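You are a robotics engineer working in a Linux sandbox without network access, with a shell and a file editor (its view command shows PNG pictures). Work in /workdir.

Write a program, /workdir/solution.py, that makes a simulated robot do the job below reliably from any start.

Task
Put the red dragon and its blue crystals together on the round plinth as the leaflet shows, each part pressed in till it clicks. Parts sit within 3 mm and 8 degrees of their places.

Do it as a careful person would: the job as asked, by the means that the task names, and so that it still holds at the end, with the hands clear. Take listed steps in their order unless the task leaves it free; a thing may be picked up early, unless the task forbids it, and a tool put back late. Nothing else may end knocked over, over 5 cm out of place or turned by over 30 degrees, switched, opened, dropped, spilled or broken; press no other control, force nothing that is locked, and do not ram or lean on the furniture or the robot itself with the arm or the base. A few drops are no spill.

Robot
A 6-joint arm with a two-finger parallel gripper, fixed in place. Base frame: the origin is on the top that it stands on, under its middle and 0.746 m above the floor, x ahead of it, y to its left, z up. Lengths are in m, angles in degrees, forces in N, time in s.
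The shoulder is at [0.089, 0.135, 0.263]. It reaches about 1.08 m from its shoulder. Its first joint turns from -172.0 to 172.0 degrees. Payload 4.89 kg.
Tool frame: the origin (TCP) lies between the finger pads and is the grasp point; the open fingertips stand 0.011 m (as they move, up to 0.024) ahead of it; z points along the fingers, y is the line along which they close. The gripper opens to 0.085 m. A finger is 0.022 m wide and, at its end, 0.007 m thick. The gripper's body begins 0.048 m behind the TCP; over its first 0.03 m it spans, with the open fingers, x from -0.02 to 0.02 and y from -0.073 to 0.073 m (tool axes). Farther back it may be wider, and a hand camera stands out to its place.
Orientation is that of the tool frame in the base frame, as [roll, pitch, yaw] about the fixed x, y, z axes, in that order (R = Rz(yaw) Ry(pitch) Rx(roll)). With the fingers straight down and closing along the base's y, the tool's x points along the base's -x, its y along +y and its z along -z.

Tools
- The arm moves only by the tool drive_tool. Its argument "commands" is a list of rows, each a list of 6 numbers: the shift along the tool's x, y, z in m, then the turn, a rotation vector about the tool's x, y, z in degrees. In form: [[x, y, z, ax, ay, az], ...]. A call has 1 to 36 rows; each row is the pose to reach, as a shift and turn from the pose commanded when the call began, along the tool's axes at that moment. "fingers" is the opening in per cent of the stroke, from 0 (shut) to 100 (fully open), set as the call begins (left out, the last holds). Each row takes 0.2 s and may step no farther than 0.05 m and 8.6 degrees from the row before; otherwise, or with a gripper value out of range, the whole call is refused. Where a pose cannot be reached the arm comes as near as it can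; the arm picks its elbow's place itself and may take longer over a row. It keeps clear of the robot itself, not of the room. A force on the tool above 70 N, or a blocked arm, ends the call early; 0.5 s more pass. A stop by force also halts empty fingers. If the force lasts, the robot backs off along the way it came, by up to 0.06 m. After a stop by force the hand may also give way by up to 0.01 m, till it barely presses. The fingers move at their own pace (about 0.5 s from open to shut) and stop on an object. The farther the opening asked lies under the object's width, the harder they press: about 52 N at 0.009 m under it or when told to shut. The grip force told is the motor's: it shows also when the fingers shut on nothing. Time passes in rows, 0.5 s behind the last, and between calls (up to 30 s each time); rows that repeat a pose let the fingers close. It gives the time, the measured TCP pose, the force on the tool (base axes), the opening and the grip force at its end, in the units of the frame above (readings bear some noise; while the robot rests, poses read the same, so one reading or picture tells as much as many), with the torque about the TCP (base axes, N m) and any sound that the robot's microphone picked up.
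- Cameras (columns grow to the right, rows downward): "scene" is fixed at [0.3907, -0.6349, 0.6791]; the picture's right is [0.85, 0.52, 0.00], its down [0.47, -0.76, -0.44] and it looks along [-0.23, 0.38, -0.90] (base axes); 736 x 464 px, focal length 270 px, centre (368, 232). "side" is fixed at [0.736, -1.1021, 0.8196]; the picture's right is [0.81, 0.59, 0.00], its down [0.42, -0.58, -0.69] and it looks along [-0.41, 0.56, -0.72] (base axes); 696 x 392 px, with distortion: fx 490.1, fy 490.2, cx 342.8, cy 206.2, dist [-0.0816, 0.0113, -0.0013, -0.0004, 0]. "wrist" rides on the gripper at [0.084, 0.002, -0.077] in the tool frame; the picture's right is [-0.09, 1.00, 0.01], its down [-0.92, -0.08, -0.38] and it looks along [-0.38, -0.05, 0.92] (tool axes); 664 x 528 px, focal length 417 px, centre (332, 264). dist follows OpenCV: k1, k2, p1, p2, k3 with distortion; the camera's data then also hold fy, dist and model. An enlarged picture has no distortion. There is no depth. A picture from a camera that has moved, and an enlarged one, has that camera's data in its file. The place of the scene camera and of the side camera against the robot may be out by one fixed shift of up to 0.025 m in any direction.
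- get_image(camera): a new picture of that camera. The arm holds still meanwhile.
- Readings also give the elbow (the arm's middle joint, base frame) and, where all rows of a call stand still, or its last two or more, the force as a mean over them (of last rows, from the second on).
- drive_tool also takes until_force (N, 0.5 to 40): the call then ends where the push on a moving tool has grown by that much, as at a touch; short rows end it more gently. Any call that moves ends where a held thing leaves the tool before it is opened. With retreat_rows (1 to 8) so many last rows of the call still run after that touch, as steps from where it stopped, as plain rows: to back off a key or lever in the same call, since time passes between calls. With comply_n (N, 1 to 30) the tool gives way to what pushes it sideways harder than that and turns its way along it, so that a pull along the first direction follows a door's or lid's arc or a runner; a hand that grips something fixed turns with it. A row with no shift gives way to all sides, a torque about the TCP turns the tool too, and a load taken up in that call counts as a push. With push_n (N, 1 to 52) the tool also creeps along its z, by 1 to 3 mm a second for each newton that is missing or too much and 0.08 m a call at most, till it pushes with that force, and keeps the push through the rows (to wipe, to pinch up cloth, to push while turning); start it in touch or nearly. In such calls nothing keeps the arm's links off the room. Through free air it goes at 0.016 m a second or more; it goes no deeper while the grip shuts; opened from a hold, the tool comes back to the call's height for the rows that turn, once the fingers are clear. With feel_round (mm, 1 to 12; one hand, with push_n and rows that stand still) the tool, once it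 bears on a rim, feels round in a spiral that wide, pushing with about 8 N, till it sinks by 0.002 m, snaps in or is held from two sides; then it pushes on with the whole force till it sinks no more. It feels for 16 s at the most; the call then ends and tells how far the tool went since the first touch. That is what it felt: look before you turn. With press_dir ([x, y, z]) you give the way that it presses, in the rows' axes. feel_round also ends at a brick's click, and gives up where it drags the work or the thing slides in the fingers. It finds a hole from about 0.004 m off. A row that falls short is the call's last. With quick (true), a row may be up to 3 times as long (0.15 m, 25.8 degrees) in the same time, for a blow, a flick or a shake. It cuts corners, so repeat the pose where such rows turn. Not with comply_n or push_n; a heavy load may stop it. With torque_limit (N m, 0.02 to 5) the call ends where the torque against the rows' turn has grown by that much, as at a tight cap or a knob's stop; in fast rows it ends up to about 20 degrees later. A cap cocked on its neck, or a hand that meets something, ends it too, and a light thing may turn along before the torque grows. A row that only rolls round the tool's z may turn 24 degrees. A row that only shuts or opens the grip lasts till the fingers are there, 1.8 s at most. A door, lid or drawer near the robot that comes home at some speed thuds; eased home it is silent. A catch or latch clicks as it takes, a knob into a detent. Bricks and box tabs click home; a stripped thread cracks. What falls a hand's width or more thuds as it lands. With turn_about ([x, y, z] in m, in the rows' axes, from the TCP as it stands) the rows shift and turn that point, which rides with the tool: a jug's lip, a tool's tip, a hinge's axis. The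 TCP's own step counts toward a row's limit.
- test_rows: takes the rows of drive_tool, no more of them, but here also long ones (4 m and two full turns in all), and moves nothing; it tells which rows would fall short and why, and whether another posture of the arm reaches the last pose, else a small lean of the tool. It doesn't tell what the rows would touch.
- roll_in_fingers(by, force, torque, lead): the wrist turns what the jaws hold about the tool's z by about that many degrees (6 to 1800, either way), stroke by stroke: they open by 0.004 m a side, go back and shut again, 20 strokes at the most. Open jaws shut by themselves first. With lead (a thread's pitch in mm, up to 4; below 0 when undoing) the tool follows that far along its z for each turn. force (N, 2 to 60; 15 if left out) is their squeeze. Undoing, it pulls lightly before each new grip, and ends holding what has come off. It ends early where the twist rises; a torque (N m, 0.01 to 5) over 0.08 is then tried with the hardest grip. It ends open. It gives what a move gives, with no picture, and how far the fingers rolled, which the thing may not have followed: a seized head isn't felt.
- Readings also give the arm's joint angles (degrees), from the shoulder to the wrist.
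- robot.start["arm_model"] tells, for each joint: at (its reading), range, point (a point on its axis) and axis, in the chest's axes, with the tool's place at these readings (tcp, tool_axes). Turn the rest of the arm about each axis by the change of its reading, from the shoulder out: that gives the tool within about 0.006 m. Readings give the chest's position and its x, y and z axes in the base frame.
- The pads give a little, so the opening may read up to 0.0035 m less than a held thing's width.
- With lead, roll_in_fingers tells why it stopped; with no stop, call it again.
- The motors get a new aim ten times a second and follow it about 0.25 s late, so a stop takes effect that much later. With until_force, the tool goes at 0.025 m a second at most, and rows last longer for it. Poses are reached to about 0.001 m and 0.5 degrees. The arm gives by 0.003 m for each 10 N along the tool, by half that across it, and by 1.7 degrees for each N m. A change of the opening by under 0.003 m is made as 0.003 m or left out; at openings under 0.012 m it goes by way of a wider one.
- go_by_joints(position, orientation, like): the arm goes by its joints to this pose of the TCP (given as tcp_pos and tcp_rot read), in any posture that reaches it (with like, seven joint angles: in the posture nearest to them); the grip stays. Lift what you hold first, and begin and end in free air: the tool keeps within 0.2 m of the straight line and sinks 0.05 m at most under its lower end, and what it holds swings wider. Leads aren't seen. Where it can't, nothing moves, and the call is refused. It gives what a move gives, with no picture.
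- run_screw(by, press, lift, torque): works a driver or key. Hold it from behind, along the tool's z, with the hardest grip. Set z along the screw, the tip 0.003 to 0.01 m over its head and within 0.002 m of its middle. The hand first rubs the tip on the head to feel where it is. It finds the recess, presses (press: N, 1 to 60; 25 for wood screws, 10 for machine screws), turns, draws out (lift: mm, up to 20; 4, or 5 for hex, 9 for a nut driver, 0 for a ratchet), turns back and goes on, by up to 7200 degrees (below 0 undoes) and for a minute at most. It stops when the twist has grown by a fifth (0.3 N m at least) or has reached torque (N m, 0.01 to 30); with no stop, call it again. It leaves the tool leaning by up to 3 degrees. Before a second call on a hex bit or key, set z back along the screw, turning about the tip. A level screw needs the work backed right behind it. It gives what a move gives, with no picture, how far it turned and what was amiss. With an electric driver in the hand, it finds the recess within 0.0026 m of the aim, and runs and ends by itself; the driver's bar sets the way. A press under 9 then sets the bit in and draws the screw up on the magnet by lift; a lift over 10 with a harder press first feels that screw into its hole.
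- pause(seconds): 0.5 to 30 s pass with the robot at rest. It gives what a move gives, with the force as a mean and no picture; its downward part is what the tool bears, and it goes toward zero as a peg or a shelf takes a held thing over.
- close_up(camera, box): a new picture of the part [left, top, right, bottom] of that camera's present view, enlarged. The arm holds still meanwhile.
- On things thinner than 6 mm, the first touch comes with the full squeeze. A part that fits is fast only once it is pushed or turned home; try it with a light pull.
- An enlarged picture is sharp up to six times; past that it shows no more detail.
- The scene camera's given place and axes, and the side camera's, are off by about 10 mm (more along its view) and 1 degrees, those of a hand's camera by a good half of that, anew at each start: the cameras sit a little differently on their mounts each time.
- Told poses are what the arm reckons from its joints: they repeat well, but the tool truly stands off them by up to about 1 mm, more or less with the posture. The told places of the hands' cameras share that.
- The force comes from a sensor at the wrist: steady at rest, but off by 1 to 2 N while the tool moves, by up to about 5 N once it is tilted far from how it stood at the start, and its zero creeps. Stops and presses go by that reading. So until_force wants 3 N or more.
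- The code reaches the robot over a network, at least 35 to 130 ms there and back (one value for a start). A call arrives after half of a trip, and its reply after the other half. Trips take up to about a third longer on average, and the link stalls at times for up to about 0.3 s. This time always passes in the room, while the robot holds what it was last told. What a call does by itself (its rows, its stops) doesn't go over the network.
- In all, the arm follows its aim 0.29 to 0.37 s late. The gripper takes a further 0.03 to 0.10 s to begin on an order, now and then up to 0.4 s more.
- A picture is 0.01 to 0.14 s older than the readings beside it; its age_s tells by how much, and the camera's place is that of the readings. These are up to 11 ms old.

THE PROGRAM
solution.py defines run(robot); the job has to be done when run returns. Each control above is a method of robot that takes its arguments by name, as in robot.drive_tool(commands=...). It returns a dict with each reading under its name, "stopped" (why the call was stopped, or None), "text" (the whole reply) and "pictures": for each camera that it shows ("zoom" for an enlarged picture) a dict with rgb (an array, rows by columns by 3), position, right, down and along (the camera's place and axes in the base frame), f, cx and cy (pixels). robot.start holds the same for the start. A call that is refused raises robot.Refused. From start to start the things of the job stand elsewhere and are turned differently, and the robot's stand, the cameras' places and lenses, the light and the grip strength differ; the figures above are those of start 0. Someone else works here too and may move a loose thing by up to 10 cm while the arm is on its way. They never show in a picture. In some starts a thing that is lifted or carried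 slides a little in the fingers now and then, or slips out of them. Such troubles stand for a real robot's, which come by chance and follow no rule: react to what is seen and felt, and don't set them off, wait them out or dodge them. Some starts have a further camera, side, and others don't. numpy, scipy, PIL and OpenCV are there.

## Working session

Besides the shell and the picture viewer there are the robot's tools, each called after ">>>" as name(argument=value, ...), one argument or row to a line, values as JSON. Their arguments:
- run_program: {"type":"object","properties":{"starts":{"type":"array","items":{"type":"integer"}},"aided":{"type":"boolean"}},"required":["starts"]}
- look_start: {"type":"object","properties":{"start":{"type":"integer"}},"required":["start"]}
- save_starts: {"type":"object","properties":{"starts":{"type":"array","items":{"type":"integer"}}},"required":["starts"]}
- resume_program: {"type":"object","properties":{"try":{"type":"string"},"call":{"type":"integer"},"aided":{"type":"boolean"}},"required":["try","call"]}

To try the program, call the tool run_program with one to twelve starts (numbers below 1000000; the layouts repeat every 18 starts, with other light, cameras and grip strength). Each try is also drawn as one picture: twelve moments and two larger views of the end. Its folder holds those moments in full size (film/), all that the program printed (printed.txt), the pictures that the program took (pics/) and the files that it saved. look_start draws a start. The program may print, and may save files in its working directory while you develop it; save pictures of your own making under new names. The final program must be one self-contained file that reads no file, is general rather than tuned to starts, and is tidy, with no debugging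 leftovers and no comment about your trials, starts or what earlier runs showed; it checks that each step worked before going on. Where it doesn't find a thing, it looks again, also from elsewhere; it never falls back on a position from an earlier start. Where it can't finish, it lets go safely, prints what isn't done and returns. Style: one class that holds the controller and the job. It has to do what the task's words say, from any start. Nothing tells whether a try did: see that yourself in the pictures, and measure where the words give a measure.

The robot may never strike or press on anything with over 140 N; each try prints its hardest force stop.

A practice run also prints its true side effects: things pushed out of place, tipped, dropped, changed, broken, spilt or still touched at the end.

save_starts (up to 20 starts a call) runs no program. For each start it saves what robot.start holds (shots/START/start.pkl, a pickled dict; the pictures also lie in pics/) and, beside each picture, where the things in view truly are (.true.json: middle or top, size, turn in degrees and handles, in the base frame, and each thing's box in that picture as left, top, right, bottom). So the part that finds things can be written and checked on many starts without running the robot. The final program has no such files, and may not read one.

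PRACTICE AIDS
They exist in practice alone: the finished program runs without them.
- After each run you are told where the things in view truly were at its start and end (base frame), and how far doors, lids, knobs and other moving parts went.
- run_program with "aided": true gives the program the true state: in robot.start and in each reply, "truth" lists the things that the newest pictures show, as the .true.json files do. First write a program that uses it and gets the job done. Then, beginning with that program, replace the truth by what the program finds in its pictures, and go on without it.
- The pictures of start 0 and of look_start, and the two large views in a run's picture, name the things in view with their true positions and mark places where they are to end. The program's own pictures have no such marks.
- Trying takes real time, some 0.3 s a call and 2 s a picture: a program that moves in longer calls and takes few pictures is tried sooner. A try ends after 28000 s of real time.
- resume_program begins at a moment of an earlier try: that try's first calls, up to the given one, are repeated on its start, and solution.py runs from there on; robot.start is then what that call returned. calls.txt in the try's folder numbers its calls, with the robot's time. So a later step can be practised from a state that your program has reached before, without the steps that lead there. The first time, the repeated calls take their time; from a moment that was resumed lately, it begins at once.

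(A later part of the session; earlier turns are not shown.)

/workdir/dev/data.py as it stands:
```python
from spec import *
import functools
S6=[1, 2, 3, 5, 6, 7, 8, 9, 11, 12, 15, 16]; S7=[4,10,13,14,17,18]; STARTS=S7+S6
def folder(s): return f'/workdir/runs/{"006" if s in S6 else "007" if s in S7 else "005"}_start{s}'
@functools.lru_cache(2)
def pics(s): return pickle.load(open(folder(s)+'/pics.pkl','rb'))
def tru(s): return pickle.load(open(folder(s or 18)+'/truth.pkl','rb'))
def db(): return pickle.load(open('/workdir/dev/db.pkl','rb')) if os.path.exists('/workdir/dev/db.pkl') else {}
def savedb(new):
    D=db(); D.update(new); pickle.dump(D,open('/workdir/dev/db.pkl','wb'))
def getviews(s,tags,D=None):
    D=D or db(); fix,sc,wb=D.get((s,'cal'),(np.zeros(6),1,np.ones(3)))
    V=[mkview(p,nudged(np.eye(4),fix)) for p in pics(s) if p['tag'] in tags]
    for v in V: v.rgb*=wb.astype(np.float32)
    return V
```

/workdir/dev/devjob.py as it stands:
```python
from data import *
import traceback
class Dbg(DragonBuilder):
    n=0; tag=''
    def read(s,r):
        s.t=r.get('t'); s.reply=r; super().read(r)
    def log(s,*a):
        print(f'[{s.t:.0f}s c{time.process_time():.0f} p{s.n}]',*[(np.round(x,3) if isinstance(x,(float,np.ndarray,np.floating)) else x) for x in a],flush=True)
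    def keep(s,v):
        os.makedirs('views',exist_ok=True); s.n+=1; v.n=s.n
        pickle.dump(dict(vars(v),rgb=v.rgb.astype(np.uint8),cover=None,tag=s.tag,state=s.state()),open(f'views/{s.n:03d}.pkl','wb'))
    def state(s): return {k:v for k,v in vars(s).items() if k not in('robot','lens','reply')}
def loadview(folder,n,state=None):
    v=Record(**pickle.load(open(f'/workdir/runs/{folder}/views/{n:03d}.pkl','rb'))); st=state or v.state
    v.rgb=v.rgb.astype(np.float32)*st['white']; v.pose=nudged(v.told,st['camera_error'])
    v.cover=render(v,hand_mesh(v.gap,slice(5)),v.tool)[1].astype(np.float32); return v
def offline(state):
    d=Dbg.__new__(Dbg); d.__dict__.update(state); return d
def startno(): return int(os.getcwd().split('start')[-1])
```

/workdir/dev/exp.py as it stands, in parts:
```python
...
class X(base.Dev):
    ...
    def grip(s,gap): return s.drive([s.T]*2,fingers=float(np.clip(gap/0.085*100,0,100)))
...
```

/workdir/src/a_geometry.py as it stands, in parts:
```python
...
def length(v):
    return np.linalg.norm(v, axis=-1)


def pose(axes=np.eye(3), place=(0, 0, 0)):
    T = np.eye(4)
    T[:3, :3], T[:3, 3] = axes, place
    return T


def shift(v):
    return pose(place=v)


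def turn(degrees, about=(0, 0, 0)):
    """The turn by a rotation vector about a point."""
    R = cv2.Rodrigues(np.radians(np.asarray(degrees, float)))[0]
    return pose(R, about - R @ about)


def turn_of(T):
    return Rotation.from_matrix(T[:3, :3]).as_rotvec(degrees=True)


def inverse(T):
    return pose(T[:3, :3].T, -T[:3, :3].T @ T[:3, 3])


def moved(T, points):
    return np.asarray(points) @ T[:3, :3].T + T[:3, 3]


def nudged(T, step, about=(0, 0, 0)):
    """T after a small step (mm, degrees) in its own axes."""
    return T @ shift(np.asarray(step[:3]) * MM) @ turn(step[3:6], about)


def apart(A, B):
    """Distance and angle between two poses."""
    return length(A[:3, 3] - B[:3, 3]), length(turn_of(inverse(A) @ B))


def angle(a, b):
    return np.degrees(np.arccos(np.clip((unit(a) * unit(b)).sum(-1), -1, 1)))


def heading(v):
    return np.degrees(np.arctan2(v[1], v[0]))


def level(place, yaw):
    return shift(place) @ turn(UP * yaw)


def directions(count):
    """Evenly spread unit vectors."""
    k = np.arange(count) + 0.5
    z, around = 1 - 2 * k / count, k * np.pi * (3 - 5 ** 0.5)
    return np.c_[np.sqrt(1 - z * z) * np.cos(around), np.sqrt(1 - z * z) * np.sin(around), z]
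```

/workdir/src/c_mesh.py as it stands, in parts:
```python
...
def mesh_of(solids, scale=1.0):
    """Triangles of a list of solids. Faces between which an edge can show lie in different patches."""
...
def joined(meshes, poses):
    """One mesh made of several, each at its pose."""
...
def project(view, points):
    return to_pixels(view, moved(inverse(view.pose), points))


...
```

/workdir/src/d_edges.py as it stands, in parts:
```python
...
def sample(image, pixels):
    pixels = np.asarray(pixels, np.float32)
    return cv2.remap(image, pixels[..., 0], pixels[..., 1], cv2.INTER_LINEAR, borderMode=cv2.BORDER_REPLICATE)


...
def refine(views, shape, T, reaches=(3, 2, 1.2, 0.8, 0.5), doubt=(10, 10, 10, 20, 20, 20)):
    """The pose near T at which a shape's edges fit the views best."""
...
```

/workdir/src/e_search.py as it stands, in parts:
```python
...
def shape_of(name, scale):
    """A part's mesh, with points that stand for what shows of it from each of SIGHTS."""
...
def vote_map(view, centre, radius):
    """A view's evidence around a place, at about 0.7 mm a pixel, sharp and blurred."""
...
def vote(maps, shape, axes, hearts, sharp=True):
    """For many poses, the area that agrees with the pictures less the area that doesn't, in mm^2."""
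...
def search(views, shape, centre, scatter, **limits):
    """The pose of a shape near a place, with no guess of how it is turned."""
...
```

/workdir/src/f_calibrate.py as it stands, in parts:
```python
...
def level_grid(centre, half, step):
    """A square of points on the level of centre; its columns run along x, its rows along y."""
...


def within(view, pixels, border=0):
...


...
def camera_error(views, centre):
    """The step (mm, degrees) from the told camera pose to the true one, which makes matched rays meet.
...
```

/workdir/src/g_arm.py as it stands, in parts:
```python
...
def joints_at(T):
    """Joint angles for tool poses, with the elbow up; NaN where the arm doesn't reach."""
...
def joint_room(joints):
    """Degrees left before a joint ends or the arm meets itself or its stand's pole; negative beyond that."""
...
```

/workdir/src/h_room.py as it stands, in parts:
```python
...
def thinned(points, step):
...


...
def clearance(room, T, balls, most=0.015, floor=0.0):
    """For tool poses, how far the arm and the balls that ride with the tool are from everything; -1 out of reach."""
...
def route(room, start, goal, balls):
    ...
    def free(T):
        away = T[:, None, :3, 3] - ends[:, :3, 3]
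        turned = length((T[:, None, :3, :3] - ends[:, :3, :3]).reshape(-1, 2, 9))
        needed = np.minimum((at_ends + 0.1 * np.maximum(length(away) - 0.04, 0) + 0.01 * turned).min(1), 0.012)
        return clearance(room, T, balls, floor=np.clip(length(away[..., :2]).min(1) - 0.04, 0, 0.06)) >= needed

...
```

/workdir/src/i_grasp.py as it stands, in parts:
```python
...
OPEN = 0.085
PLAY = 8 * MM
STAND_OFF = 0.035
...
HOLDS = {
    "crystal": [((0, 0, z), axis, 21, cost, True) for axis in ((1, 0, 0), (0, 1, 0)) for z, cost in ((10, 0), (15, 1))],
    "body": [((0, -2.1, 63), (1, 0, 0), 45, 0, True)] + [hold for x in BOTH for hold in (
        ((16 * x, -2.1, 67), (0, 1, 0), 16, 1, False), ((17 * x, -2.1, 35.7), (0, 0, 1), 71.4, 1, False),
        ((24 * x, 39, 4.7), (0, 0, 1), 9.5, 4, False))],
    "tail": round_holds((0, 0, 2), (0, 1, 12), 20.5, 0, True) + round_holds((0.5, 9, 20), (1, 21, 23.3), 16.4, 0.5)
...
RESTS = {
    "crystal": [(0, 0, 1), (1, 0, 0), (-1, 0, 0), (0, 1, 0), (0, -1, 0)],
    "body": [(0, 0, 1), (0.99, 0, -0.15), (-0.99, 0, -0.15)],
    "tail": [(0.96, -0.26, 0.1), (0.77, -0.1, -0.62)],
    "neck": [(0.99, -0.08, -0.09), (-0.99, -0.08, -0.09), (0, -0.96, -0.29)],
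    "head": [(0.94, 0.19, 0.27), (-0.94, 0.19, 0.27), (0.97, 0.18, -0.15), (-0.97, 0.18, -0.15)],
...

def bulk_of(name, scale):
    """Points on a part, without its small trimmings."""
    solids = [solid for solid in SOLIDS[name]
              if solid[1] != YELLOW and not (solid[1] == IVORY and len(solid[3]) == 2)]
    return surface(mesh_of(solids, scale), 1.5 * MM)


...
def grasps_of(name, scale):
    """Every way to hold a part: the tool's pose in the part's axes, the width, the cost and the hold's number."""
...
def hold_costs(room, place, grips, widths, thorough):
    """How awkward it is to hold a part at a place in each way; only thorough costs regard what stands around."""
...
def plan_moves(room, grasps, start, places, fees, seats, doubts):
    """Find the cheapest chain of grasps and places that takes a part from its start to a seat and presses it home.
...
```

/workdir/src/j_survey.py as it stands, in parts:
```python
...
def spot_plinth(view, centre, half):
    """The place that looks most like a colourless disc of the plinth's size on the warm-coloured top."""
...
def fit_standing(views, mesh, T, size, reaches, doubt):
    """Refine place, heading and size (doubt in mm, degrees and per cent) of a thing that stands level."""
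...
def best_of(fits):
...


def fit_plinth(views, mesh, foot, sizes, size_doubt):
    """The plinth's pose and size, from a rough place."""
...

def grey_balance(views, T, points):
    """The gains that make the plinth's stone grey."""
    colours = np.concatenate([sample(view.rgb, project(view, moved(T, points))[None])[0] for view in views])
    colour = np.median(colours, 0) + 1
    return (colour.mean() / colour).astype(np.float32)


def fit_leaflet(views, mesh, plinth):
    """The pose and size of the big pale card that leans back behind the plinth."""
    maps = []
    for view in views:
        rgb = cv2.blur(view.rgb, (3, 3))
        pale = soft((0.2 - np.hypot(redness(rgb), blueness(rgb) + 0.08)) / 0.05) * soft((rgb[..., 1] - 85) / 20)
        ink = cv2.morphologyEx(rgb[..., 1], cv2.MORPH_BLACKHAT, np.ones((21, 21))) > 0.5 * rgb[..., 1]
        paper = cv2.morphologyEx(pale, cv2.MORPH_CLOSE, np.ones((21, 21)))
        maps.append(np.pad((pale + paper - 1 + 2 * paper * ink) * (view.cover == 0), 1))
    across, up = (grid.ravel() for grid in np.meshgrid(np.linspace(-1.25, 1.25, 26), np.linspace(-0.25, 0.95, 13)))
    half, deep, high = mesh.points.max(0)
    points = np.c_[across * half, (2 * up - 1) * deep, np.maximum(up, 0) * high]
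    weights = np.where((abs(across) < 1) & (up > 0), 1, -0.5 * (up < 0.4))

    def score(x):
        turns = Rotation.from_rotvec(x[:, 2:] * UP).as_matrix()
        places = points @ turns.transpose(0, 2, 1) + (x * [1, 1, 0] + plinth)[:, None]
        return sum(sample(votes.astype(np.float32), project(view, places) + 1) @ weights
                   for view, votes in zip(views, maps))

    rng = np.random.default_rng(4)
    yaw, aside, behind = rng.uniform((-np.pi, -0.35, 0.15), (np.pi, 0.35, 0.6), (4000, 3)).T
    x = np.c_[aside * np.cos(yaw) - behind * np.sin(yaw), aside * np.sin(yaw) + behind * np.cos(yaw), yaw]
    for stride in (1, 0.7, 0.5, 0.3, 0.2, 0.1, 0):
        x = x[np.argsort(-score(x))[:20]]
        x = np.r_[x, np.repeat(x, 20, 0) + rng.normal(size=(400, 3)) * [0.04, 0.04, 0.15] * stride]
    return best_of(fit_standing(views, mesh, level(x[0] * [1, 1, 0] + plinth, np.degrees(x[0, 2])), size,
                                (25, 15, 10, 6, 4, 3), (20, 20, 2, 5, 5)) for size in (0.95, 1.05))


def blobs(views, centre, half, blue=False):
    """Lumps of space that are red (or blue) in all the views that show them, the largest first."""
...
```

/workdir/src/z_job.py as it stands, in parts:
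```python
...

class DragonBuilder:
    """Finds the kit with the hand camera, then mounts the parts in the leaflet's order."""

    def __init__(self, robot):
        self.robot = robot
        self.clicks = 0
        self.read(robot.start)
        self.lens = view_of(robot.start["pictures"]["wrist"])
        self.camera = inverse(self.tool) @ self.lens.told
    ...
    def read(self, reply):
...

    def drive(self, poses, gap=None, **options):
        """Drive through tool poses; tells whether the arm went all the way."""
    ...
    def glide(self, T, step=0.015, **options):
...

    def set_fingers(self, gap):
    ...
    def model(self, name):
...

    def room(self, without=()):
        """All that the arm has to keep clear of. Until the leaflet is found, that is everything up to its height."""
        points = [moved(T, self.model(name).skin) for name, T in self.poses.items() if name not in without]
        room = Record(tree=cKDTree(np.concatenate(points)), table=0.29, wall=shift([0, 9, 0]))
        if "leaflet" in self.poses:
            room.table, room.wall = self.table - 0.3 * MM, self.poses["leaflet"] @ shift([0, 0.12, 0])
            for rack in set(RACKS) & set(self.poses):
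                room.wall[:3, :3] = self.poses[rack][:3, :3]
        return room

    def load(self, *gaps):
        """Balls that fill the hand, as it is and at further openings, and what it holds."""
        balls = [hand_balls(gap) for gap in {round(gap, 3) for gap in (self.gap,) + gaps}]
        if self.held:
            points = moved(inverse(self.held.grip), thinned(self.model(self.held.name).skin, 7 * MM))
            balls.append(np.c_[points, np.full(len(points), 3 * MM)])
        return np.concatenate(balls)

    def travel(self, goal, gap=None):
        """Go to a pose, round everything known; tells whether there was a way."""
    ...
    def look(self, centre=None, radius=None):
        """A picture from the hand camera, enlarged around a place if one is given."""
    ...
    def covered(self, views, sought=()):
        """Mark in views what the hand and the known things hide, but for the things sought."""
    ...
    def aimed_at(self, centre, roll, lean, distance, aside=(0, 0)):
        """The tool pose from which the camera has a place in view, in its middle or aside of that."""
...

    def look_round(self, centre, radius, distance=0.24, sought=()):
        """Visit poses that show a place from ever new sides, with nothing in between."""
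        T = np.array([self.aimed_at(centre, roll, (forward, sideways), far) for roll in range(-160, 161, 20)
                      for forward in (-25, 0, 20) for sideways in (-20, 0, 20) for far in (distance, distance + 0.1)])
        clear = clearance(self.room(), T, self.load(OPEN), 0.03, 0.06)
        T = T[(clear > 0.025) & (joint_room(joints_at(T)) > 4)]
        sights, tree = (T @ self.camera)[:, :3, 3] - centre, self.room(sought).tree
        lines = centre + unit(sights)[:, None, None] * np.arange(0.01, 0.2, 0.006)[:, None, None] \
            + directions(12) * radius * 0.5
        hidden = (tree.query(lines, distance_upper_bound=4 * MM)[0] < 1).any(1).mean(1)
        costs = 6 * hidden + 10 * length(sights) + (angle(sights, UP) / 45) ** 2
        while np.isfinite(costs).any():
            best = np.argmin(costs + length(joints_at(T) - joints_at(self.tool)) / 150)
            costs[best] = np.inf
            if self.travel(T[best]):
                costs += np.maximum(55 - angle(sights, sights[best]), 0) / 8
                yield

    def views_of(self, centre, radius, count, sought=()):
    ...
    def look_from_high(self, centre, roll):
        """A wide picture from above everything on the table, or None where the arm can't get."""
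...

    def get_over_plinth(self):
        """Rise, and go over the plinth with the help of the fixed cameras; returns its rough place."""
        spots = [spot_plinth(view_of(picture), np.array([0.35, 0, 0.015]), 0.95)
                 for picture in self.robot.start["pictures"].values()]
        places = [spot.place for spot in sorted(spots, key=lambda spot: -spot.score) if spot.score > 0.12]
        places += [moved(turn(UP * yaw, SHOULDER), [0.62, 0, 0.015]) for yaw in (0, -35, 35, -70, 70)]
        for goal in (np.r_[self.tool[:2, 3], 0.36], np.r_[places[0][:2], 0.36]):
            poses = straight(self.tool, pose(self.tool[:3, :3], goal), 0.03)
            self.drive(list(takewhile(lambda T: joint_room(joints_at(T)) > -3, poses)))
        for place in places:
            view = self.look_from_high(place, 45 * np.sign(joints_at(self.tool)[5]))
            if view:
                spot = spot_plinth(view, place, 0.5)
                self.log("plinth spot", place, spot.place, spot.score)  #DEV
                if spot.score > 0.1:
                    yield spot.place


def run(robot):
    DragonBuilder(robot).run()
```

View /workdir/v/a.png

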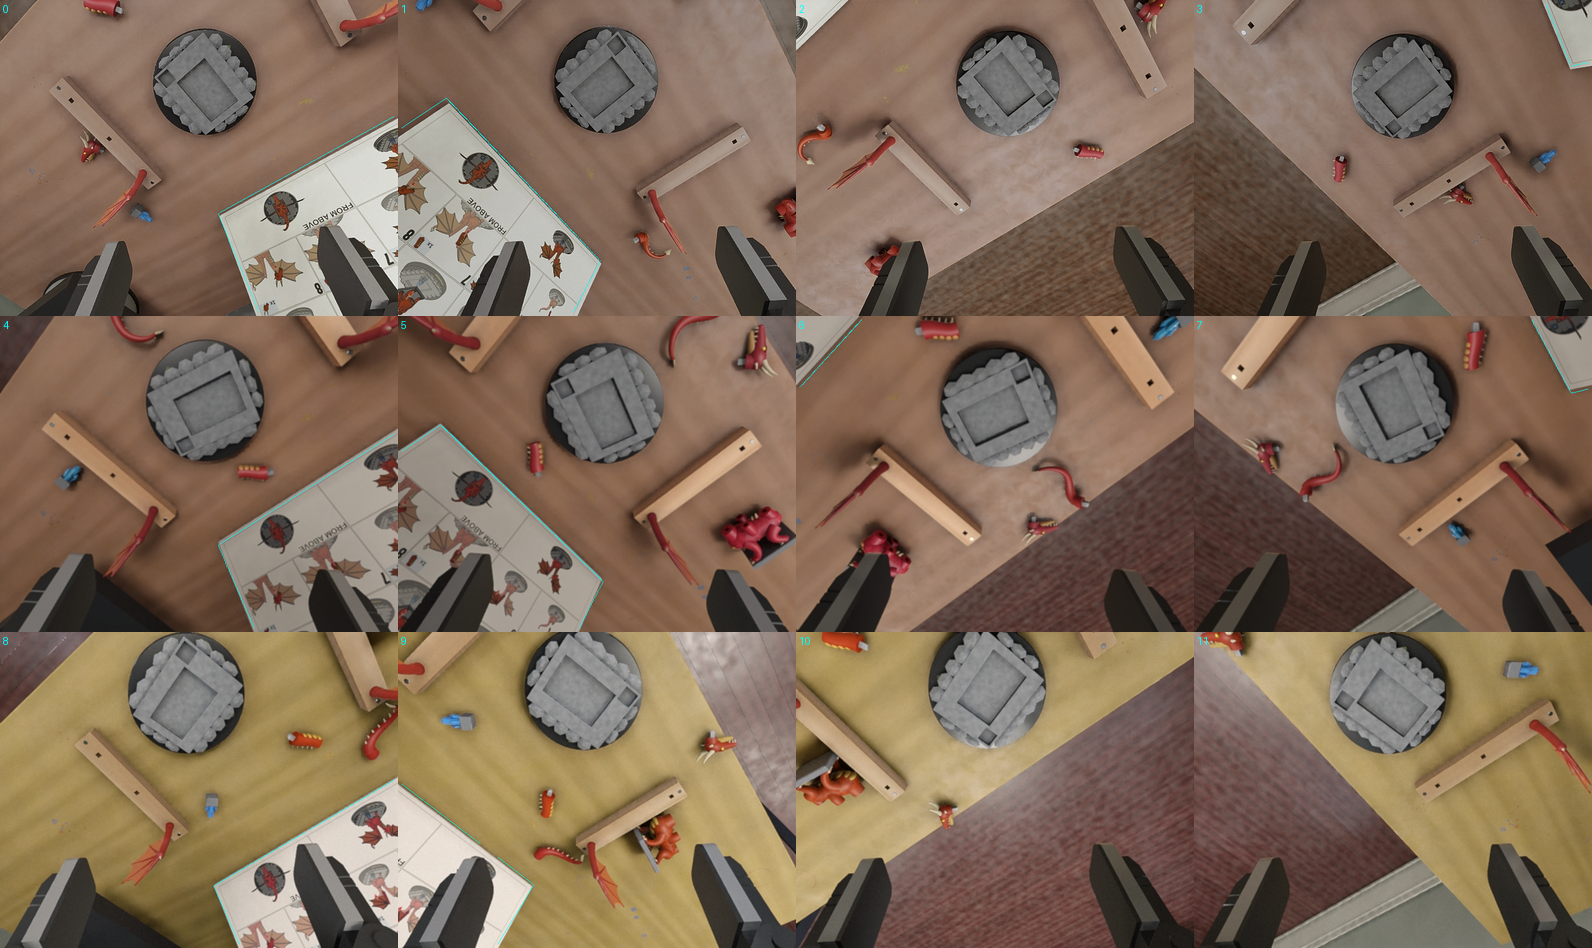

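```bash
cd /workdir && python3 - <<'E'
s=open('src/z_job.py').read()
a=s.index('    def room(self'); b=s.index('    def load(self')
s=s[:a]+'''    def missing(self):
        return [name for name in SEATS if name not in self.poses and not (self.held and self.held.name == name)]

    def room(self, without=()):
        """All that the arm has to keep clear of; floor is the height up to which unseen things may reach."""
        points = [moved(T, self.model(name).skin) for name, T in self.poses.items() if name not in without]
        room = Record(tree=cKDTree(np.concatenate(points), balanced_tree=False), table=self.table - 0.3 * MM,
                      floor=0.3, wall=shift([0, 9, 0]))
        if "leaflet" in self.poses:
            room.floor = 0.14 if set(WINGS) & set(self.missing()) else 0.06
            room.wall = self.poses["leaflet"] @ shift([0, 0.12, 0])
        if RACKS[0] in self.poses:
            room.wall[:3, :3] = self.poses[RACKS[0]][:3, :3]
        return room

'''+s[b:]
s=s.replace('''        clear = clearance(self.room(), T, self.load(OPEN), 0.03, 0.06)
        T = T[(clear > 0.025) & (joint_room(joints_at(T)) > 4)]
''','''        T = self.roomy(T)
''')
s=s.replace('''    def look_round(''','''    def roomy(self, T):
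        room = self.room()
        return T[(clearance(room, T, self.load(OPEN), 0.03, room.floor) > 0.02) & (joint_room(joints_at(T)) > 4)]

    def look_round(''')
s=s.replace('''    def get_over_plinth(self):''','''    # ------------------------------------------------------------ finding the kit

    def get_over_plinth(self):''')
s=s.replace('''

def run(robot):''','''
    def survey(self):
        """Find the leaflet and the plinth, calibrate the hand camera on the plinth, and find every part."""
        for centre in self.get_over_plinth():
            self.poses = {"stand": np.eye(4)}
            way = np.sign(joints_at(self.tool)[5])
            wide = list(filter(None, (self.look_from_high(centre, way * roll) for roll in (135, 45, -45, -135))))
            if len(wide) < 2:
                continue
            self.balance(wide, wide, centre)
            if self.find_leaflet(wide, centre * [1, 1, 0], 5) and self.calibrate(centre, wide):
                self.find_leaflet(self.covered(wide, ["leaflet"]), self.poses["plinth"][:3, 3], 0.5)
                return self.find_missing(wide)
        raise RuntimeError("the plinth and the leaflet weren't found")

    def balance(self, views, others, centre):
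        """Make the stone of the plinth grey, in the other views and from now on."""
        stone = centre + directions(300)[None] * [0.045, 0.045, 0]
        colour = np.median(np.concatenate([sample(view.rgb, project(view, stone))[0] for view in views]), 0) + 1
        self.white = self.white * colour.mean() / colour
        for view in others:
            view.rgb *= colour.mean() / colour

    def find_leaflet(self, views, plinth, doubt):
        for view in views:
            view.doubt = doubt
        fit = fit_leaflet(views, mesh_of(SOLIDS["leaflet"]), plinth)
        self.log("leaflet", fit.share, fit.pose[:3, 3], fit.size)  #DEV
        if fit.share > 0.4:
            self.poses["leaflet"], self.sizes["leaflet"] = fit.pose, fit.size
        return fit.share > 0.4

    def calibrate(self, centre, wide):
        """Look at the plinth from many sides: that gives the camera's true seat, the plinth and the kit's size."""
        shots = ((-140, 0, 0.3, (0, 0)), (-100, 0, 0.3, (0.42, 0)), (-60, 25, 0.3, (0, -0.3)),
                 (-20, -10, 0.3, (-0.42, 0)), (20, 15, 0.33, (0, 0)), (60, -20, 0.28, (0.42, -0.2)),
                 (100, 5, 0.3, (-0.42, -0.2)), (140, -10, 0.27, (0, 0)))
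        for _ in range(2):
            views = []
            for roll, lean, distance, aside in shots[::-1 if joints_at(self.tool)[5] > 0 else 1]:
                T = self.roomy(np.array([self.aimed_at(centre, roll, (lean + (12 - lean) * k, 0), distance + 0.1 * k,
                                                       np.multiply(aside, 1 - k * k)) for k in np.linspace(0, 1, 9)]))
                if len(T) and self.travel(T[0]):
                    views.append(self.look(centre, 0.115))
            if len(views) < 4:
                return False
            self.camera_error, points = camera_error(views, centre)
            for view in views + wide:
                view.pose = nudged(view.told, self.camera_error)
            top = np.median(np.r_[points[length(points - centre) < 0.06, 2], 0.022])
            fit = fit_plinth(views[3:] + views[:3], mesh_of(SOLIDS["plinth"]), np.r_[centre[:2], top - 0.0255],
                             (0.93, 1.0), 4)
            self.log("plinth", len(views), fit.share, fit.pose[:3, 3], fit.size, top, self.camera_error)  #DEV
            if fit.share > 0.62:
                self.poses["plinth"], self.scale, self.table = fit.pose, fit.size, fit.pose[2, 3]
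                self.balance(views, wide, centre)
                return True
            centre = spot_plinth(self.look(), centre, 0.3).place
        return False

    def find_missing(self, views, near=None):
        """Look at every coloured lump that isn't accounted for, in ever more of the table, till no part is missing."""
        middle = moved(self.poses["leaflet"], [0, -0.33, 0])
        places = [middle + self.poses["leaflet"][:3, 0] * x for x in (-0.25, 0.25, 0, -0.5, 0.5)]
        if near is not None:
            places = [near] + sorted(places, key=lambda place: length(place - near))
        for place in [None] * bool(views) + places:
            if place is not None:
                views = views[-6:] + self.wide_views(place, 2)
            tried = []
            for blue in (False, True):
                while names := [name for name in self.missing() if (name == "crystal") == blue]:
                    lumps = [lump for lump in blobs(self.covered(views), middle, 0.7, blue)
                             if all(length(lump.centre - other) > 0.02 for other in tried)]
                    if not lumps or len(tried) > 9:
                        break
                    tried.append(lumps[0].centre)
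                    self.identify(lumps[0], names, views)
            if not self.missing():
                return

    def wide_views(self, place, count):
        views = []
        for _ in islice(self.look_round(place, 0.05, 0.38, self.poses.keys() - {"stand", "leaflet"}), count):
            views.append(self.look())
        return views

    def identify(self, lump, names, wide):
        """Find out from close by which part a lump is and how it lies."""
        views = self.covered(self.views_of(lump.centre, np.clip(lump.radius + 0.035, 0.07, 0.11), 2))
        lumps = blobs(views + wide, np.r_[lump.centre[:2], self.table], 0.12, names == ["crystal"])
        if len(views) < 2 or not lumps:
            return
        lump = max(lumps, key=lambda other: other.size / (0.02 + length(other.centre - lump.centre)) ** 2)

        def unlikeness(name):
            points = thinned(self.model(name).skin, 6 * MM)
            radius = np.percentile(length(points - points.mean(0)), 90)
            return (abs(np.log(len(points) / lump.size)) + 2 * abs(np.log(radius / lump.radius))
                    + ((name in WINGS) != (lump.top > self.table + 0.085)))

        fits = {}
        for name in sorted(names, key=unlikeness):
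            if name in WINGS and not fits.keys() & WINGS and self.find_racked_wing(lump, views, wide):
                return
            fits[name] = search(views, shape_of(name, self.scale), lump.centre, 0.008)
            self.log("  try", name, fits[name].share, lump.centre, lump.size, lump.radius, lump.top)  #DEV
            if fits[name].share > 0.7 and (name not in WINGS or set(WINGS) & set(names) <= fits.keys()):
                break
        name = max(fits, key=lambda name: fits[name].share)
        if fits[name].share > SURE:
            self.poses[name] = fits[name].pose

    def find_racked_wing(self, lump, views, wide):
        """A wing that stands upright, and the rack under it, which also tells the two wings apart."""
        fits = []
        for name, rack in zip(WINGS, RACKS):
            if name in self.missing() and lump.top > self.table + 0.07:
                fit = search(views, shape_of(name, self.scale), lump.centre, 0.012, freedom=(0, 0, 1), count=3,
                             turns=Rotation.from_rotvec(np.outer(np.linspace(0, 2 * np.pi, 400), UP)))
                under = fit_standing(views + wide, self.model(rack).mesh,
                                     level([*fit.pose[:2, 3], self.table], heading(fit.pose[:, 0])), 1,
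                                     (8, 5, 3, 2, 1, 1), (2, 2, 0.5, 3, 0.01))
                fits.append(Record(share=fit.share + under.share, wing=fit.share, poses={name: fit.pose, rack: under.pose}))
                self.log("  try", name, fit.share, under.share, lump.centre, apart(fit.pose, under.pose))  #DEV
        if fits and best_of(fits).wing > SURE:
            self.poses.update(best_of(fits).poses)
            return True
        return False

    def seat_of(self, name):
        return self.poses["plinth"] @ shift(np.multiply(SEATS[name], self.scale * MM))

    def dragon(self, middle):
        """The plinth with what is mounted on it, as one shape."""
        seats = [inverse(self.poses["plinth"]) @ self.seat_of(name) for name in self.mounted]
        return Record(mesh=joined([self.model(name).mesh for name in ["plinth"] + self.mounted], [np.eye(4)] + seats),
                      middle=moved(inverse(self.poses["plinth"]), middle))

    def set_plinth(self, T):
        self.poses["plinth"] = T
        self.poses.update({name: self.seat_of(name) for name in self.mounted})

    def find_plinth_again(self):
        names, centre = ["plinth"] + self.mounted, self.poses["plinth"][:3, 3] + 0.018 * UP
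        for _ in range(3):
            spots = [spot_plinth(view, centre, 0.35) for view in self.wide_views(centre, 2)]
            centre = max(spots, key=lambda spot: spot.score).place if spots else centre
            self.set_plinth(pose(self.poses["plinth"][:3, :3], np.r_[centre[:2], self.table]))
            views = self.covered(self.views_of(centre, 0.115, 3, names), names)
            fit = fit_plinth(views, self.dragon(centre).mesh, self.poses["plinth"][:3, 3], (1,), 0.01)
            self.log("plinth again", fit.share, fit.pose[:3, 3])  #DEV
            if fit.share > SURE:
                return self.set_plinth(fit.pose)
        raise RuntimeError("the plinth wasn't found again")

    def check_around(self, place):
        """Make sure with a wide picture that the things around a place still are where they were."""
        for view in self.wide_views(place, 1):
            for name in [name for name in SEATS if name in self.poses and name not in self.mounted]:
                shape, T = shape_of(name, self.scale), self.poses[name]
                heart = moved(T, shape.heart)
                if within(view, project(view, heart), 15):
                    votes = vote_map(self.covered([view], [name])[0], heart, shape.radius)
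                    if vote([votes], shape, T[None, :3, :3], heart[None])[0] * MM ** 2 < -0.15 * shape.areas.min():
                        self.log("gone", name)  #DEV
                        del self.poses[name]
                        place = heart
            centre = self.poses["plinth"][:3, 3]
            if within(view, project(view, centre), 20):
                fit = refine(self.covered([view], ["plinth"] + self.mounted), self.dragon(centre), self.poses["plinth"],
                             (3, 2, 1), (1, 1, 0.5, 0.1, 0.1, 0.5))
                self.log("plinth check", fit.share)  #DEV
                if fit.share < 0.45:
                    self.find_plinth_again()
        if self.missing():
            self.find_missing([], place)

    def locate(self, name):
        """Look closely at how a part lies now; search for it if it isn't where it was."""
        shape = shape_of(name, self.scale)
        for _ in range(3):
            if name not in self.poses:
                break
            guess = self.poses[name]
            views = self.covered(self.views_of(moved(guess, shape.middle), shape.radius + 0.012, 2, [name]), [name])
            fit = refine(views, shape, guess)
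            if fit.share < 0.68 and views:
                fit = best_of([fit, search(views, shape, moved(guess, shape.heart), 0.008)])
            self.log("locate", name, fit.share, np.round(apart(guess, fit.pose), 4), "up", fit.pose[2, :3])  #DEV
            if fit.share > SURE:
                self.poses[name] = fit.pose
                return
            del self.poses[name]
            self.find_missing([], guess[:3, 3])
        raise RuntimeError(f"the {name} wasn't found")

    # ------------------------------------------------------------ handling a part

    def places_for(self, name, room):
        """Where a part can be put: its seat first, then free rack holes and free spots on the table."""
        bulk, shape = bulk_of(name, self.scale), shape_of(name, self.scale)
        pegged = bulk[:, 2].min() < -MM
        depth = (10.5 if pegged else 6.8) * self.scale * MM
        places = [Record(pose=self.seat_of(name) @ turn(UP * yaw), on="plinth", depth=depth, fee=0)
                  for yaw in range(0, 360, 90 if name == "crystal" else 360)]
        for rack in [rack for rack in RACKS if rack in self.poses and pegged]:
            holes = [self.poses[rack] @ level(np.array([0, y, RACK_TOP]) * self.scale * MM, yaw)
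                     for y in RACK_HOLES[rack] for yaw in range(0, 360, 90)]
            places += [Record(pose=T, on=rack, depth=depth, fee=1) for T in holes
                       if room.tree.query(moved(T, bulk[bulk[:, 2] > 8 * MM]))[0].min() > 6 * MM]
        # The table top is convex, so it lies under everything between the things that stand on it.
        feet = np.concatenate([moved(T, self.model(other).mesh.points) for other, T in self.poses.items()
                               if other in ("plinth", "leaflet") + RACKS] + [self.footprints])
        sides = ConvexHull(feet[:, :2]).equations
        spots = level_grid(np.r_[self.poses["plinth"][:2, 3], self.table], 0.5, 0.015).reshape(-1, 3)
        spots = spots[(spots[:, :2] @ sides[:, :2].T + sides[:, 2]).max(1) < -0.4 * shape.radius]
        free = cKDTree(thinned(room.tree.data * [1, 1, 0], 4 * MM)[:, :2]).query(spots[:, :2])[0] - shape.radius
        for _ in range(5):
            if free.max() < 4 * MM:
                break
            spot = spots[free.argmax()]
            free[length(spots - spot) < 0.09] = 0
            for up in RESTS[name]:
                tilt = pose(Rotation.align_vectors(UP, up)[0].as_matrix()) @ shift(-shape.middle)
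                places += [Record(pose=level(spot - UP * moved(tilt, bulk)[:, 2].min(), yaw) @ tilt, on="table", depth=0,
                                  fee=0.5 if up[2] == 1 else 2) for yaw in range(0, 360, 45)]
        return places

    def plan(self, name):
        """The grasps that can begin to bring a part home, best first, and the places with the cost left from each."""
        grasps, room = grasps_of(name, self.scale), self.room([name])
        places = self.places_for(name, room)
        doubts = np.zeros(len(grasps.cost))
        for k in self.failures[name]:
            alike = length((grasps.pose - grasps.pose[k])[:, :3, :3].reshape(-1, 9)) < 0.8
            doubts += (grasps.hold == grasps.hold[k]) * (0.7 + 1.5 * alike) + alike
        if self.in_seat(name):
            total = hold_costs(room, self.poses[name], grasps.pose, grasps.width, True) + grasps.cost + doubts
            total += 20 * ~grasps.firm
            left = np.array([0 if place.on == "plinth" else np.inf for place in places])
        else:
            total, left = plan_moves(room, grasps, self.poses[name], [place.pose for place in places],
                                     np.array([place.fee for place in places]),
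                                     sum(place.on == "plinth" for place in places), doubts)
            self.log("plan", name, total.min(), [places[k].on for k in plan_moves.chain], plan_moves.checked)  #DEV
        for place, cost in zip(places, left):
            place.left = cost
        return [Record(number=k, pose=grasps.pose[k], width=grasps.width[k], firm=grasps.firm[k])
                for k in np.argsort(total)[:40] if total[k] < np.inf], places

    def in_seat(self, name, within_distance=0.006):
        """Whether a part stands in its seat, home or not."""
        seat = inverse(self.seat_of(name)) @ self.poses[name]
        turned = min(length(turn_of(seat @ turn(UP * yaw))) for yaw in range(0, 360, 90 if name == "crystal" else 360))
        return length(seat[:2, 3]) < 2.5 * MM and abs(seat[2, 3]) < within_distance and turned < 7

    def pick(self, name, grasp):
        """From the stand-off pose, close in on a part and grip it; tells whether it is in the hand."""
        shape, T = shape_of(name, self.scale), self.poses[name]
        view = self.look(moved(T, shape.middle), shape.radius + 0.005)
        fit = refine(self.covered([view], [name]), shape, T, doubt=(0.7, 0.7, 0.5, 0.7, 0.7, 0.7))
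        self.log("pregrasp", fit.share, (fit.pose - T)[:3, 3] / MM)  #DEV
        if fit.share < 0.42:
            return False
        T = fit.pose @ grasp.pose
        arrived = self.glide(T, 0.004, until_force=6) or apart(self.tool, T)[0] < 2.5 * MM
        if arrived:
            self.set_fingers(0)
            self.log("gripped", self.gap / MM, grasp.width / MM, self.force)  #DEV
            if self.gap > max(1.5 * MM, 0.75 * grasp.width - 4 * MM):
                self.held = Record(name=name, grip=inverse(fit.pose) @ self.tool, gap=self.gap, grasp=grasp)
                del self.poses[name]
                return True
            self.set_fingers(grasp.width + PLAY)
        self.glide(T @ shift(-STAND_OFF * UP))
        return False

    def held_pose(self):
        return self.tool @ inverse(self.held.grip)

    def check_held(self):
        """See how the part sits in the fingers; returns the view, or None if the part is lost."""
        name, T = self.held.name, self.held_pose()
        shape = shape_of(name, self.scale)
        if self.gap > 1.2 * MM:
            views = self.covered([self.look(moved(T, shape.middle), shape.radius + 0.012)], [name])
            fit = refine(views, shape, T, doubt=(1.5, 1.5, 1.5, 4, 4, 4))
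            if fit.share < 0.68:
                turns = Rotation.from_matrix(T[:3, :3]) * Rotation.from_rotvec(
                    np.random.default_rng(5).normal(size=(300, 3)) * 0.25)
                fit = best_of([fit, refine(views, shape, T, (8, 6, 4, 3, 2, 1.2, 0.8, 0.5), (3, 3, 3, 10, 10, 10)),
                               search(views, shape, moved(T, shape.heart), 0.002, turns=turns, count=4)])
            E = inverse(T) @ fit.pose  #DEV
            self.log("in hand", fit.share, (E[:3, 3] / MM).round(1), turn_of(E).round(1), "sd", fit.doubt.round(1), "gap", self.gap / MM)  #DEV
            if fit.share > 0.45:
                self.held.grip = inverse(fit.pose) @ self.tool
            return views[0]
        self.log("LOST", name)  #DEV
        self.held = None
        self.find_missing([], np.r_[T[:2, 3], self.table])
        return None

    def release(self):
        name, T = self.held.name, self.held_pose()
        self.set_fingers(max(self.gap, self.held.grasp.width) + PLAY)
        self.poses[name], self.held = T, None
        self.glide(self.tool @ shift(-STAND_OFF * UP), 0.008)

    def carry(self, places):
        """Take the held part to just over the best place that it can be put in with this grip."""
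        room, held = self.room(), self.held
        lefts = [0 if place.on == "plinth" and held.grasp.firm else place.left for place in places]
        costs = np.array([left + hold_costs(room, shift(UP * MM) @ place.pose, held.grip[None],
                                            np.array([held.grasp.width]), True)[0] if left < np.inf else left
                          for place, left in zip(places, lefts)])
        for k in np.argsort(costs)[:6]:
            if costs[k] < np.inf and self.travel(shift(UP * (places[k].depth + 0.012)) @ places[k].pose @ held.grip):
                self.log("carried to", places[k].on, costs[k], "up", places[k].pose[2, :3], "tilt", angle(self.tool[:3, 2], -UP))  #DEV
                return places[k]
        return None

    def aim(self, place, view):
        """Correct a place by what the view from just over it shows; tells whether it is still there."""
        names = ["plinth"] + self.mounted if place.on == "plinth" else [place.on]
        T, mouth = self.poses[place.on], place.pose[:3, 3]
        shape = self.dragon(mouth) if place.on == "plinth" else Record(mesh=self.model(place.on).mesh,
                                                                       middle=moved(inverse(T), mouth))
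        fit = refine(self.covered([view], names), shape, T, doubt=(0.7, 0.7, 0.4, 0.05, 0.05, 0.3))
        self.log("aim", fit.share, (moved(fit.pose, shape.middle) - mouth) / MM, turn_of(inverse(T) @ fit.pose)[2])  #DEV
        if fit.share > 0.4:
            place.pose = fit.pose @ inverse(T) @ place.pose
        return fit.share > 0.4 or place.on != "plinth"

    def press(self, place, force, rest):
        """Press the held part down, giving way sideways, till it clicks or bears the force; then ease off."""
        clicks, borne = self.clicks, 0
        for _ in range(30):
            push = self.force - rest
            self.log("   press", moved(inverse(place.pose), self.held_pose()[:3, 3]) / MM, push, self.moment)  #DEV
            borne += push[2] > 0.85 * force
            if borne > 1 or self.clicks > clicks or self.height_over(place) < -4 * MM:
                break
            step = np.r_[np.clip(push[:2] / 10, -0.7, 0.7), np.clip((push[2] - force) / 4, -1.5, 1)]
            self.drive([shift(step * MM) @ self.tool])
        height = self.height_over(place)
        for _ in range(6):
            push = self.force - rest
            if length(push) < 3.5:
                break
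            self.drive([shift(np.clip(push / [8, 8, 4.5], -6, 6) * MM) @ self.tool])
        return height

    def height_over(self, place):
        return self.held_pose()[2, 3] - place.pose[2, 3]

    def lower(self, place):
        """Set the held part down or into its hole, feeling round if it lands on the rim; tells whether it is there."""
        self.glide(shift(UP * (place.depth + 0.004)) @ place.pose @ self.held.grip)
        for k in range(9 if place.depth else 1):
            aside = moved(turn(137.5 * k * UP), [1.1 * MM * k ** 0.5, 0, 0])
            T = shift(aside) @ place.pose @ self.held.grip
            self.glide(shift(UP * (place.depth + 0.003)) @ T)
            rest = self.force
            self.glide(shift(-2 * MM * UP) @ T, 0.0015, until_force=3.5)
            height = self.press(place, 9 if place.depth else 3, rest)
            self.log("lowered", k, height / MM)  #DEV
            if not place.depth or height < place.depth - 3.5 * MM:
                if place.on == "plinth" and self.held.grasp.firm and self.clicks == self.held.clicks:
                    self.press(place, PRESS, rest)
                return True
        return False

    def transfer(self, name):
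        """Take a part one step towards its seat; tells whether that step went as planned."""
        grasps, places = self.plan(name)
        start, seated = self.poses[name], self.in_seat(name)
        grasp = next((grasp for grasp in grasps[:3] + grasps[3::6]
                      if self.travel(start @ grasp.pose @ shift(-STAND_OFF * UP), grasp.width + PLAY)), None)
        if grasp is None:
            raise RuntimeError(f"there is no way to take the {name} to its seat")
        self.log("grasp", HOLDS[name][grasps_of(name, self.scale).hold[grasp.number]][:3], "z", grasp.pose[:3, 2], "tilt", angle(self.tool[:3, 2], -UP))  #DEV
        self.failures[name].append(grasp.number)
        if not self.pick(name, grasp):
            return
        self.held.clicks = self.clicks
        if seated:
            self.press(places[0], PRESS, self.force)
            return self.release()
        back = Record(pose=self.held_pose(), on="table", depth=0)
        self.lift()
        if not self.check_held():
            return
        place = self.carry(places)
        view = self.check_held()
        if not view:
            return
        if place and (place.on == "table" or self.aim(place, view)) and self.lower(place):
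            self.failures[name].pop()
        else:
            self.lift()
            if self.travel(shift(0.012 * UP) @ back.pose @ self.held.grip):
                self.lower(back)
        self.release()

    def lift(self):
        """Raise the held part a little, the way that is most clear."""
        ways = np.r_[[UP], directions(60)[:14]]
        room, load = self.room(), self.load()
        clear = sum(clearance(room, np.array([shift(way * far) @ self.tool for way in ways]), load, 6 * MM)
                    for far in (0.008, 0.016, 0.025))
        upright = self.held_pose()[2, 2] > 0.98
        self.glide(shift(0.025 * ways[0 if upright else np.argmax(clear + 0.01 * ways[:, 2])]) @ self.tool, 0.005)

    # ------------------------------------------------------------ the job

    def mount(self, name):
        for _ in range(14):
            if name in self.poses:
                self.check_around(self.poses[name][:3, 3])
            self.locate(name)
            clicks = self.clicks
            self.transfer(name)
            if self.clicks > clicks and name in self.poses:
                self.locate(name)
                E = inverse(self.seat_of(name)) @ self.poses[name]  #DEV
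                self.log("SEATED", name, (E[:3, 3] / MM).round(1), turn_of(E).round(1))  #DEV
                if self.in_seat(name, 2.5 * MM):
                    self.mounted.append(name)
                    return self.set_plinth(self.poses["plinth"])
        raise RuntimeError(f"the {name} didn't go home")

    def run(self):
        try:
            self.survey()
            self.footprints = np.array([moved(self.poses[name], shape_of(name, self.scale).middle)
                                        for name in SEATS if name in self.poses and name not in WINGS]).reshape(-1, 3)
            for name in SEATS:
                self.checkpoint(name)  #DEV
                self.mount(name)
            print("The dragon and its crystals are mounted; every part clicked home.")
        except (RuntimeError, self.robot.Refused) as trouble:
            print(f"Stopped: {trouble}. Not mounted: {', '.join(name for name in SEATS if name not in self.mounted)}.")


def run(robot):''')
s=s.replace('''class DragonBuilder:''','''SURE = 0.56
PRESS = 55


class DragonBuilder:''')
open('src/z_job.py','w').write(s)
s=open('src/h_room.py').read()
s=s.replace('''        return clearance(room, T, balls, floor=np.clip(length(away[..., :2]).min(1) - 0.04, 0, 0.06)) >= needed''','''        floor = np.clip(2 * (length(away[..., :2]).min(1) - 0.04), 0, room.floor)
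        return clearance(room, T, balls, floor=floor) >= needed''')
open('src/h_room.py','w').write(s)
s=open('src/j_survey.py').read()
a=s.index('def grey_balance'); b=s.index('def fit_leaflet')
open('src/j_survey.py','w').write(s[:a]+s[b:])
s=open('src/i_grasp.py').read()
s=s.replace('def bulk_of','@cache\ndef bulk_of')
open('src/i_grasp.py','w').write(s)
E
cd dev && cat >> devjob.py <<'E'
NM={'wing':'right wing','wing2':'left wing'}
def from_db(s):
    D=db(); d=Dbg.__new__(Dbg); d.t=0; d.scale=D[s,'cal'][1]; d.table=D[s,'plinth'][2,3]; d.sizes={'stand':1.0}; d.mounted=[]; d.held=None; d.failures={n:[] for n in SEATS}; d.gap=0.085
    d.poses={'stand':np.eye(4),**{NM.get(n,n):D[s,n] for n in ['plinth','crystal','body','tail','wing','wing2','neck','head'] if (s,n) in D}}
    yaw=heading(d.poses['left wing'][:3,3]-d.poses['right wing'][:3,3])
    for w,r in zip(WINGS,RACKS): d.poses[r]=level([*d.poses[w][:2,3],d.table],yaw)
    t=tru(s).get('leaflet')
    d.poses['leaflet'],d.sizes['leaflet']=D[s,'leaflet'] if (s,'leaflet') in D else (level(t['centre'][:2]+[d.table],t['yaw']),t['size'][0]/.424) if t else (d.poses[RACKS[0]]@shift([.19,.25,0]),1.0)
    d.footprints=np.array([d.poses[n][:3,3] for n in SEATS if n in d.poses]); return d
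E
cat > t13.py <<'E'
from devjob import *
for s in map(int,sys.argv[1:]):
    d=from_db(s); out=[]; d.log=lambda *a: out.append(f'{a[1]} {a[2]:.1f} '+''.join(x[0] if x[0] in 'tp' else 'R' for x in a[3])); t0=time.time()
    for n in SEATS:
        if n in d.poses:
            g,p=d.plan(n); G=grasps_of(n,d.scale)
            if g: out[-1]+=f' h{G.hold[g[0].number]}'
            if len(sys.argv)==2: print(n,len(G.cost),np.bincount(G.hold),len(p),round(time.time()-t0,1))
        d.mounted.append(n); d.set_plinth(d.poses['plinth'])
    print(s,*out,round(time.time()-t0),sep=' | ',flush=True); grasps_of.cache_clear()
E
python3 -m cProfile -s tottime t13.py 18 | head -30
```

```text
crystal 1920 [480 480 480 480] 204 2.7
body 980 [129  77 211 139  76 211 137] 97 4.6
tail 10789 [399 345 251 193 178 180 208 264 382 265 130  85  52  50  73 110 127 155 210 176 236 213 202 212 224 235 245 137 193 256 277 280 227 164 141 113 289 299 289 211 132 122 101 122 165 217 139 120 106
 109 143 217 334 304  90  92] 93 36.2
right wing 1150 [318 320 289 117 106] 12 37.6
left wing 1147 [317 319 288 119 104] 13 38.8
neck 1703 [476 249 480 345  76  77] 133 41.7
head 6280 [480 332 311 278 283 291 287 289 282 283 279 102 101 169 164 136 131 156 173 135 118 154 171 155 120 134 175 157 131 139 164] 173 53.3
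18 | crystal inf p | body 7.5 tp h1 | tail 10.9 Rp h51 | right wing inf p | left wing inf p | neck 9.3 Rp h0 | head 9.8 Rp h15 | 53
         2848218 function calls (2829281 primitive calls) in 53.872 seconds

   Ordered by: internal time

   ncalls  tottime  percall  cumtime  percall filename:lineno(function)
     1162   45.723    0.039   46.008    0.040 h_room.py:48(distance_to)
        7    1.584    0.226    3.286    0.469 z_job.py:370(places_for)
    54629    1.191    0.000    1.191    0.000 {method 'reduce' of 'numpy.ufunc' objects}
     1162    0.748    0.001    0.749    0.001 h_room.py:60(carried)
     1680    0.485    0.000    1.278    0.001 c_mesh.py:87(render)
      820    0.410    0.000   43.089    0.053 h_room.py:65(clearance)
     1570    0.363    0.000    1.136    0.001 g_arm.py:7(joints_at)
      750    0.354    0.000   44.704    0.060 i_grasp.py:78(hold_costs)
    12697    0.182    0.000    0.523    0.000 numeric.py:1556(cross)
    12223    0.126    0.000    0.351    0.000 _linalg.py:2623(norm)
    83175    0.126    0.000    0.196    0.000 numeric.py:1420(normalize_axis_tuple)
    10581    0.098    0.000    0.370    0.000 a_geometry.py:19(unit)
      820    0.093    0.000    0.389    0.000 h_room.py:39(arm_balls)
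      820    0.087    0.000    0.241    0.000 g_arm.py:34(arm_at)
  108/105    0.086    0.001    0.089    0.001 {built-in method _imp.create_dynamic}
    40685    0.086    0.000    0.316    0.000 numeric.py:1482(moveaxis)
```

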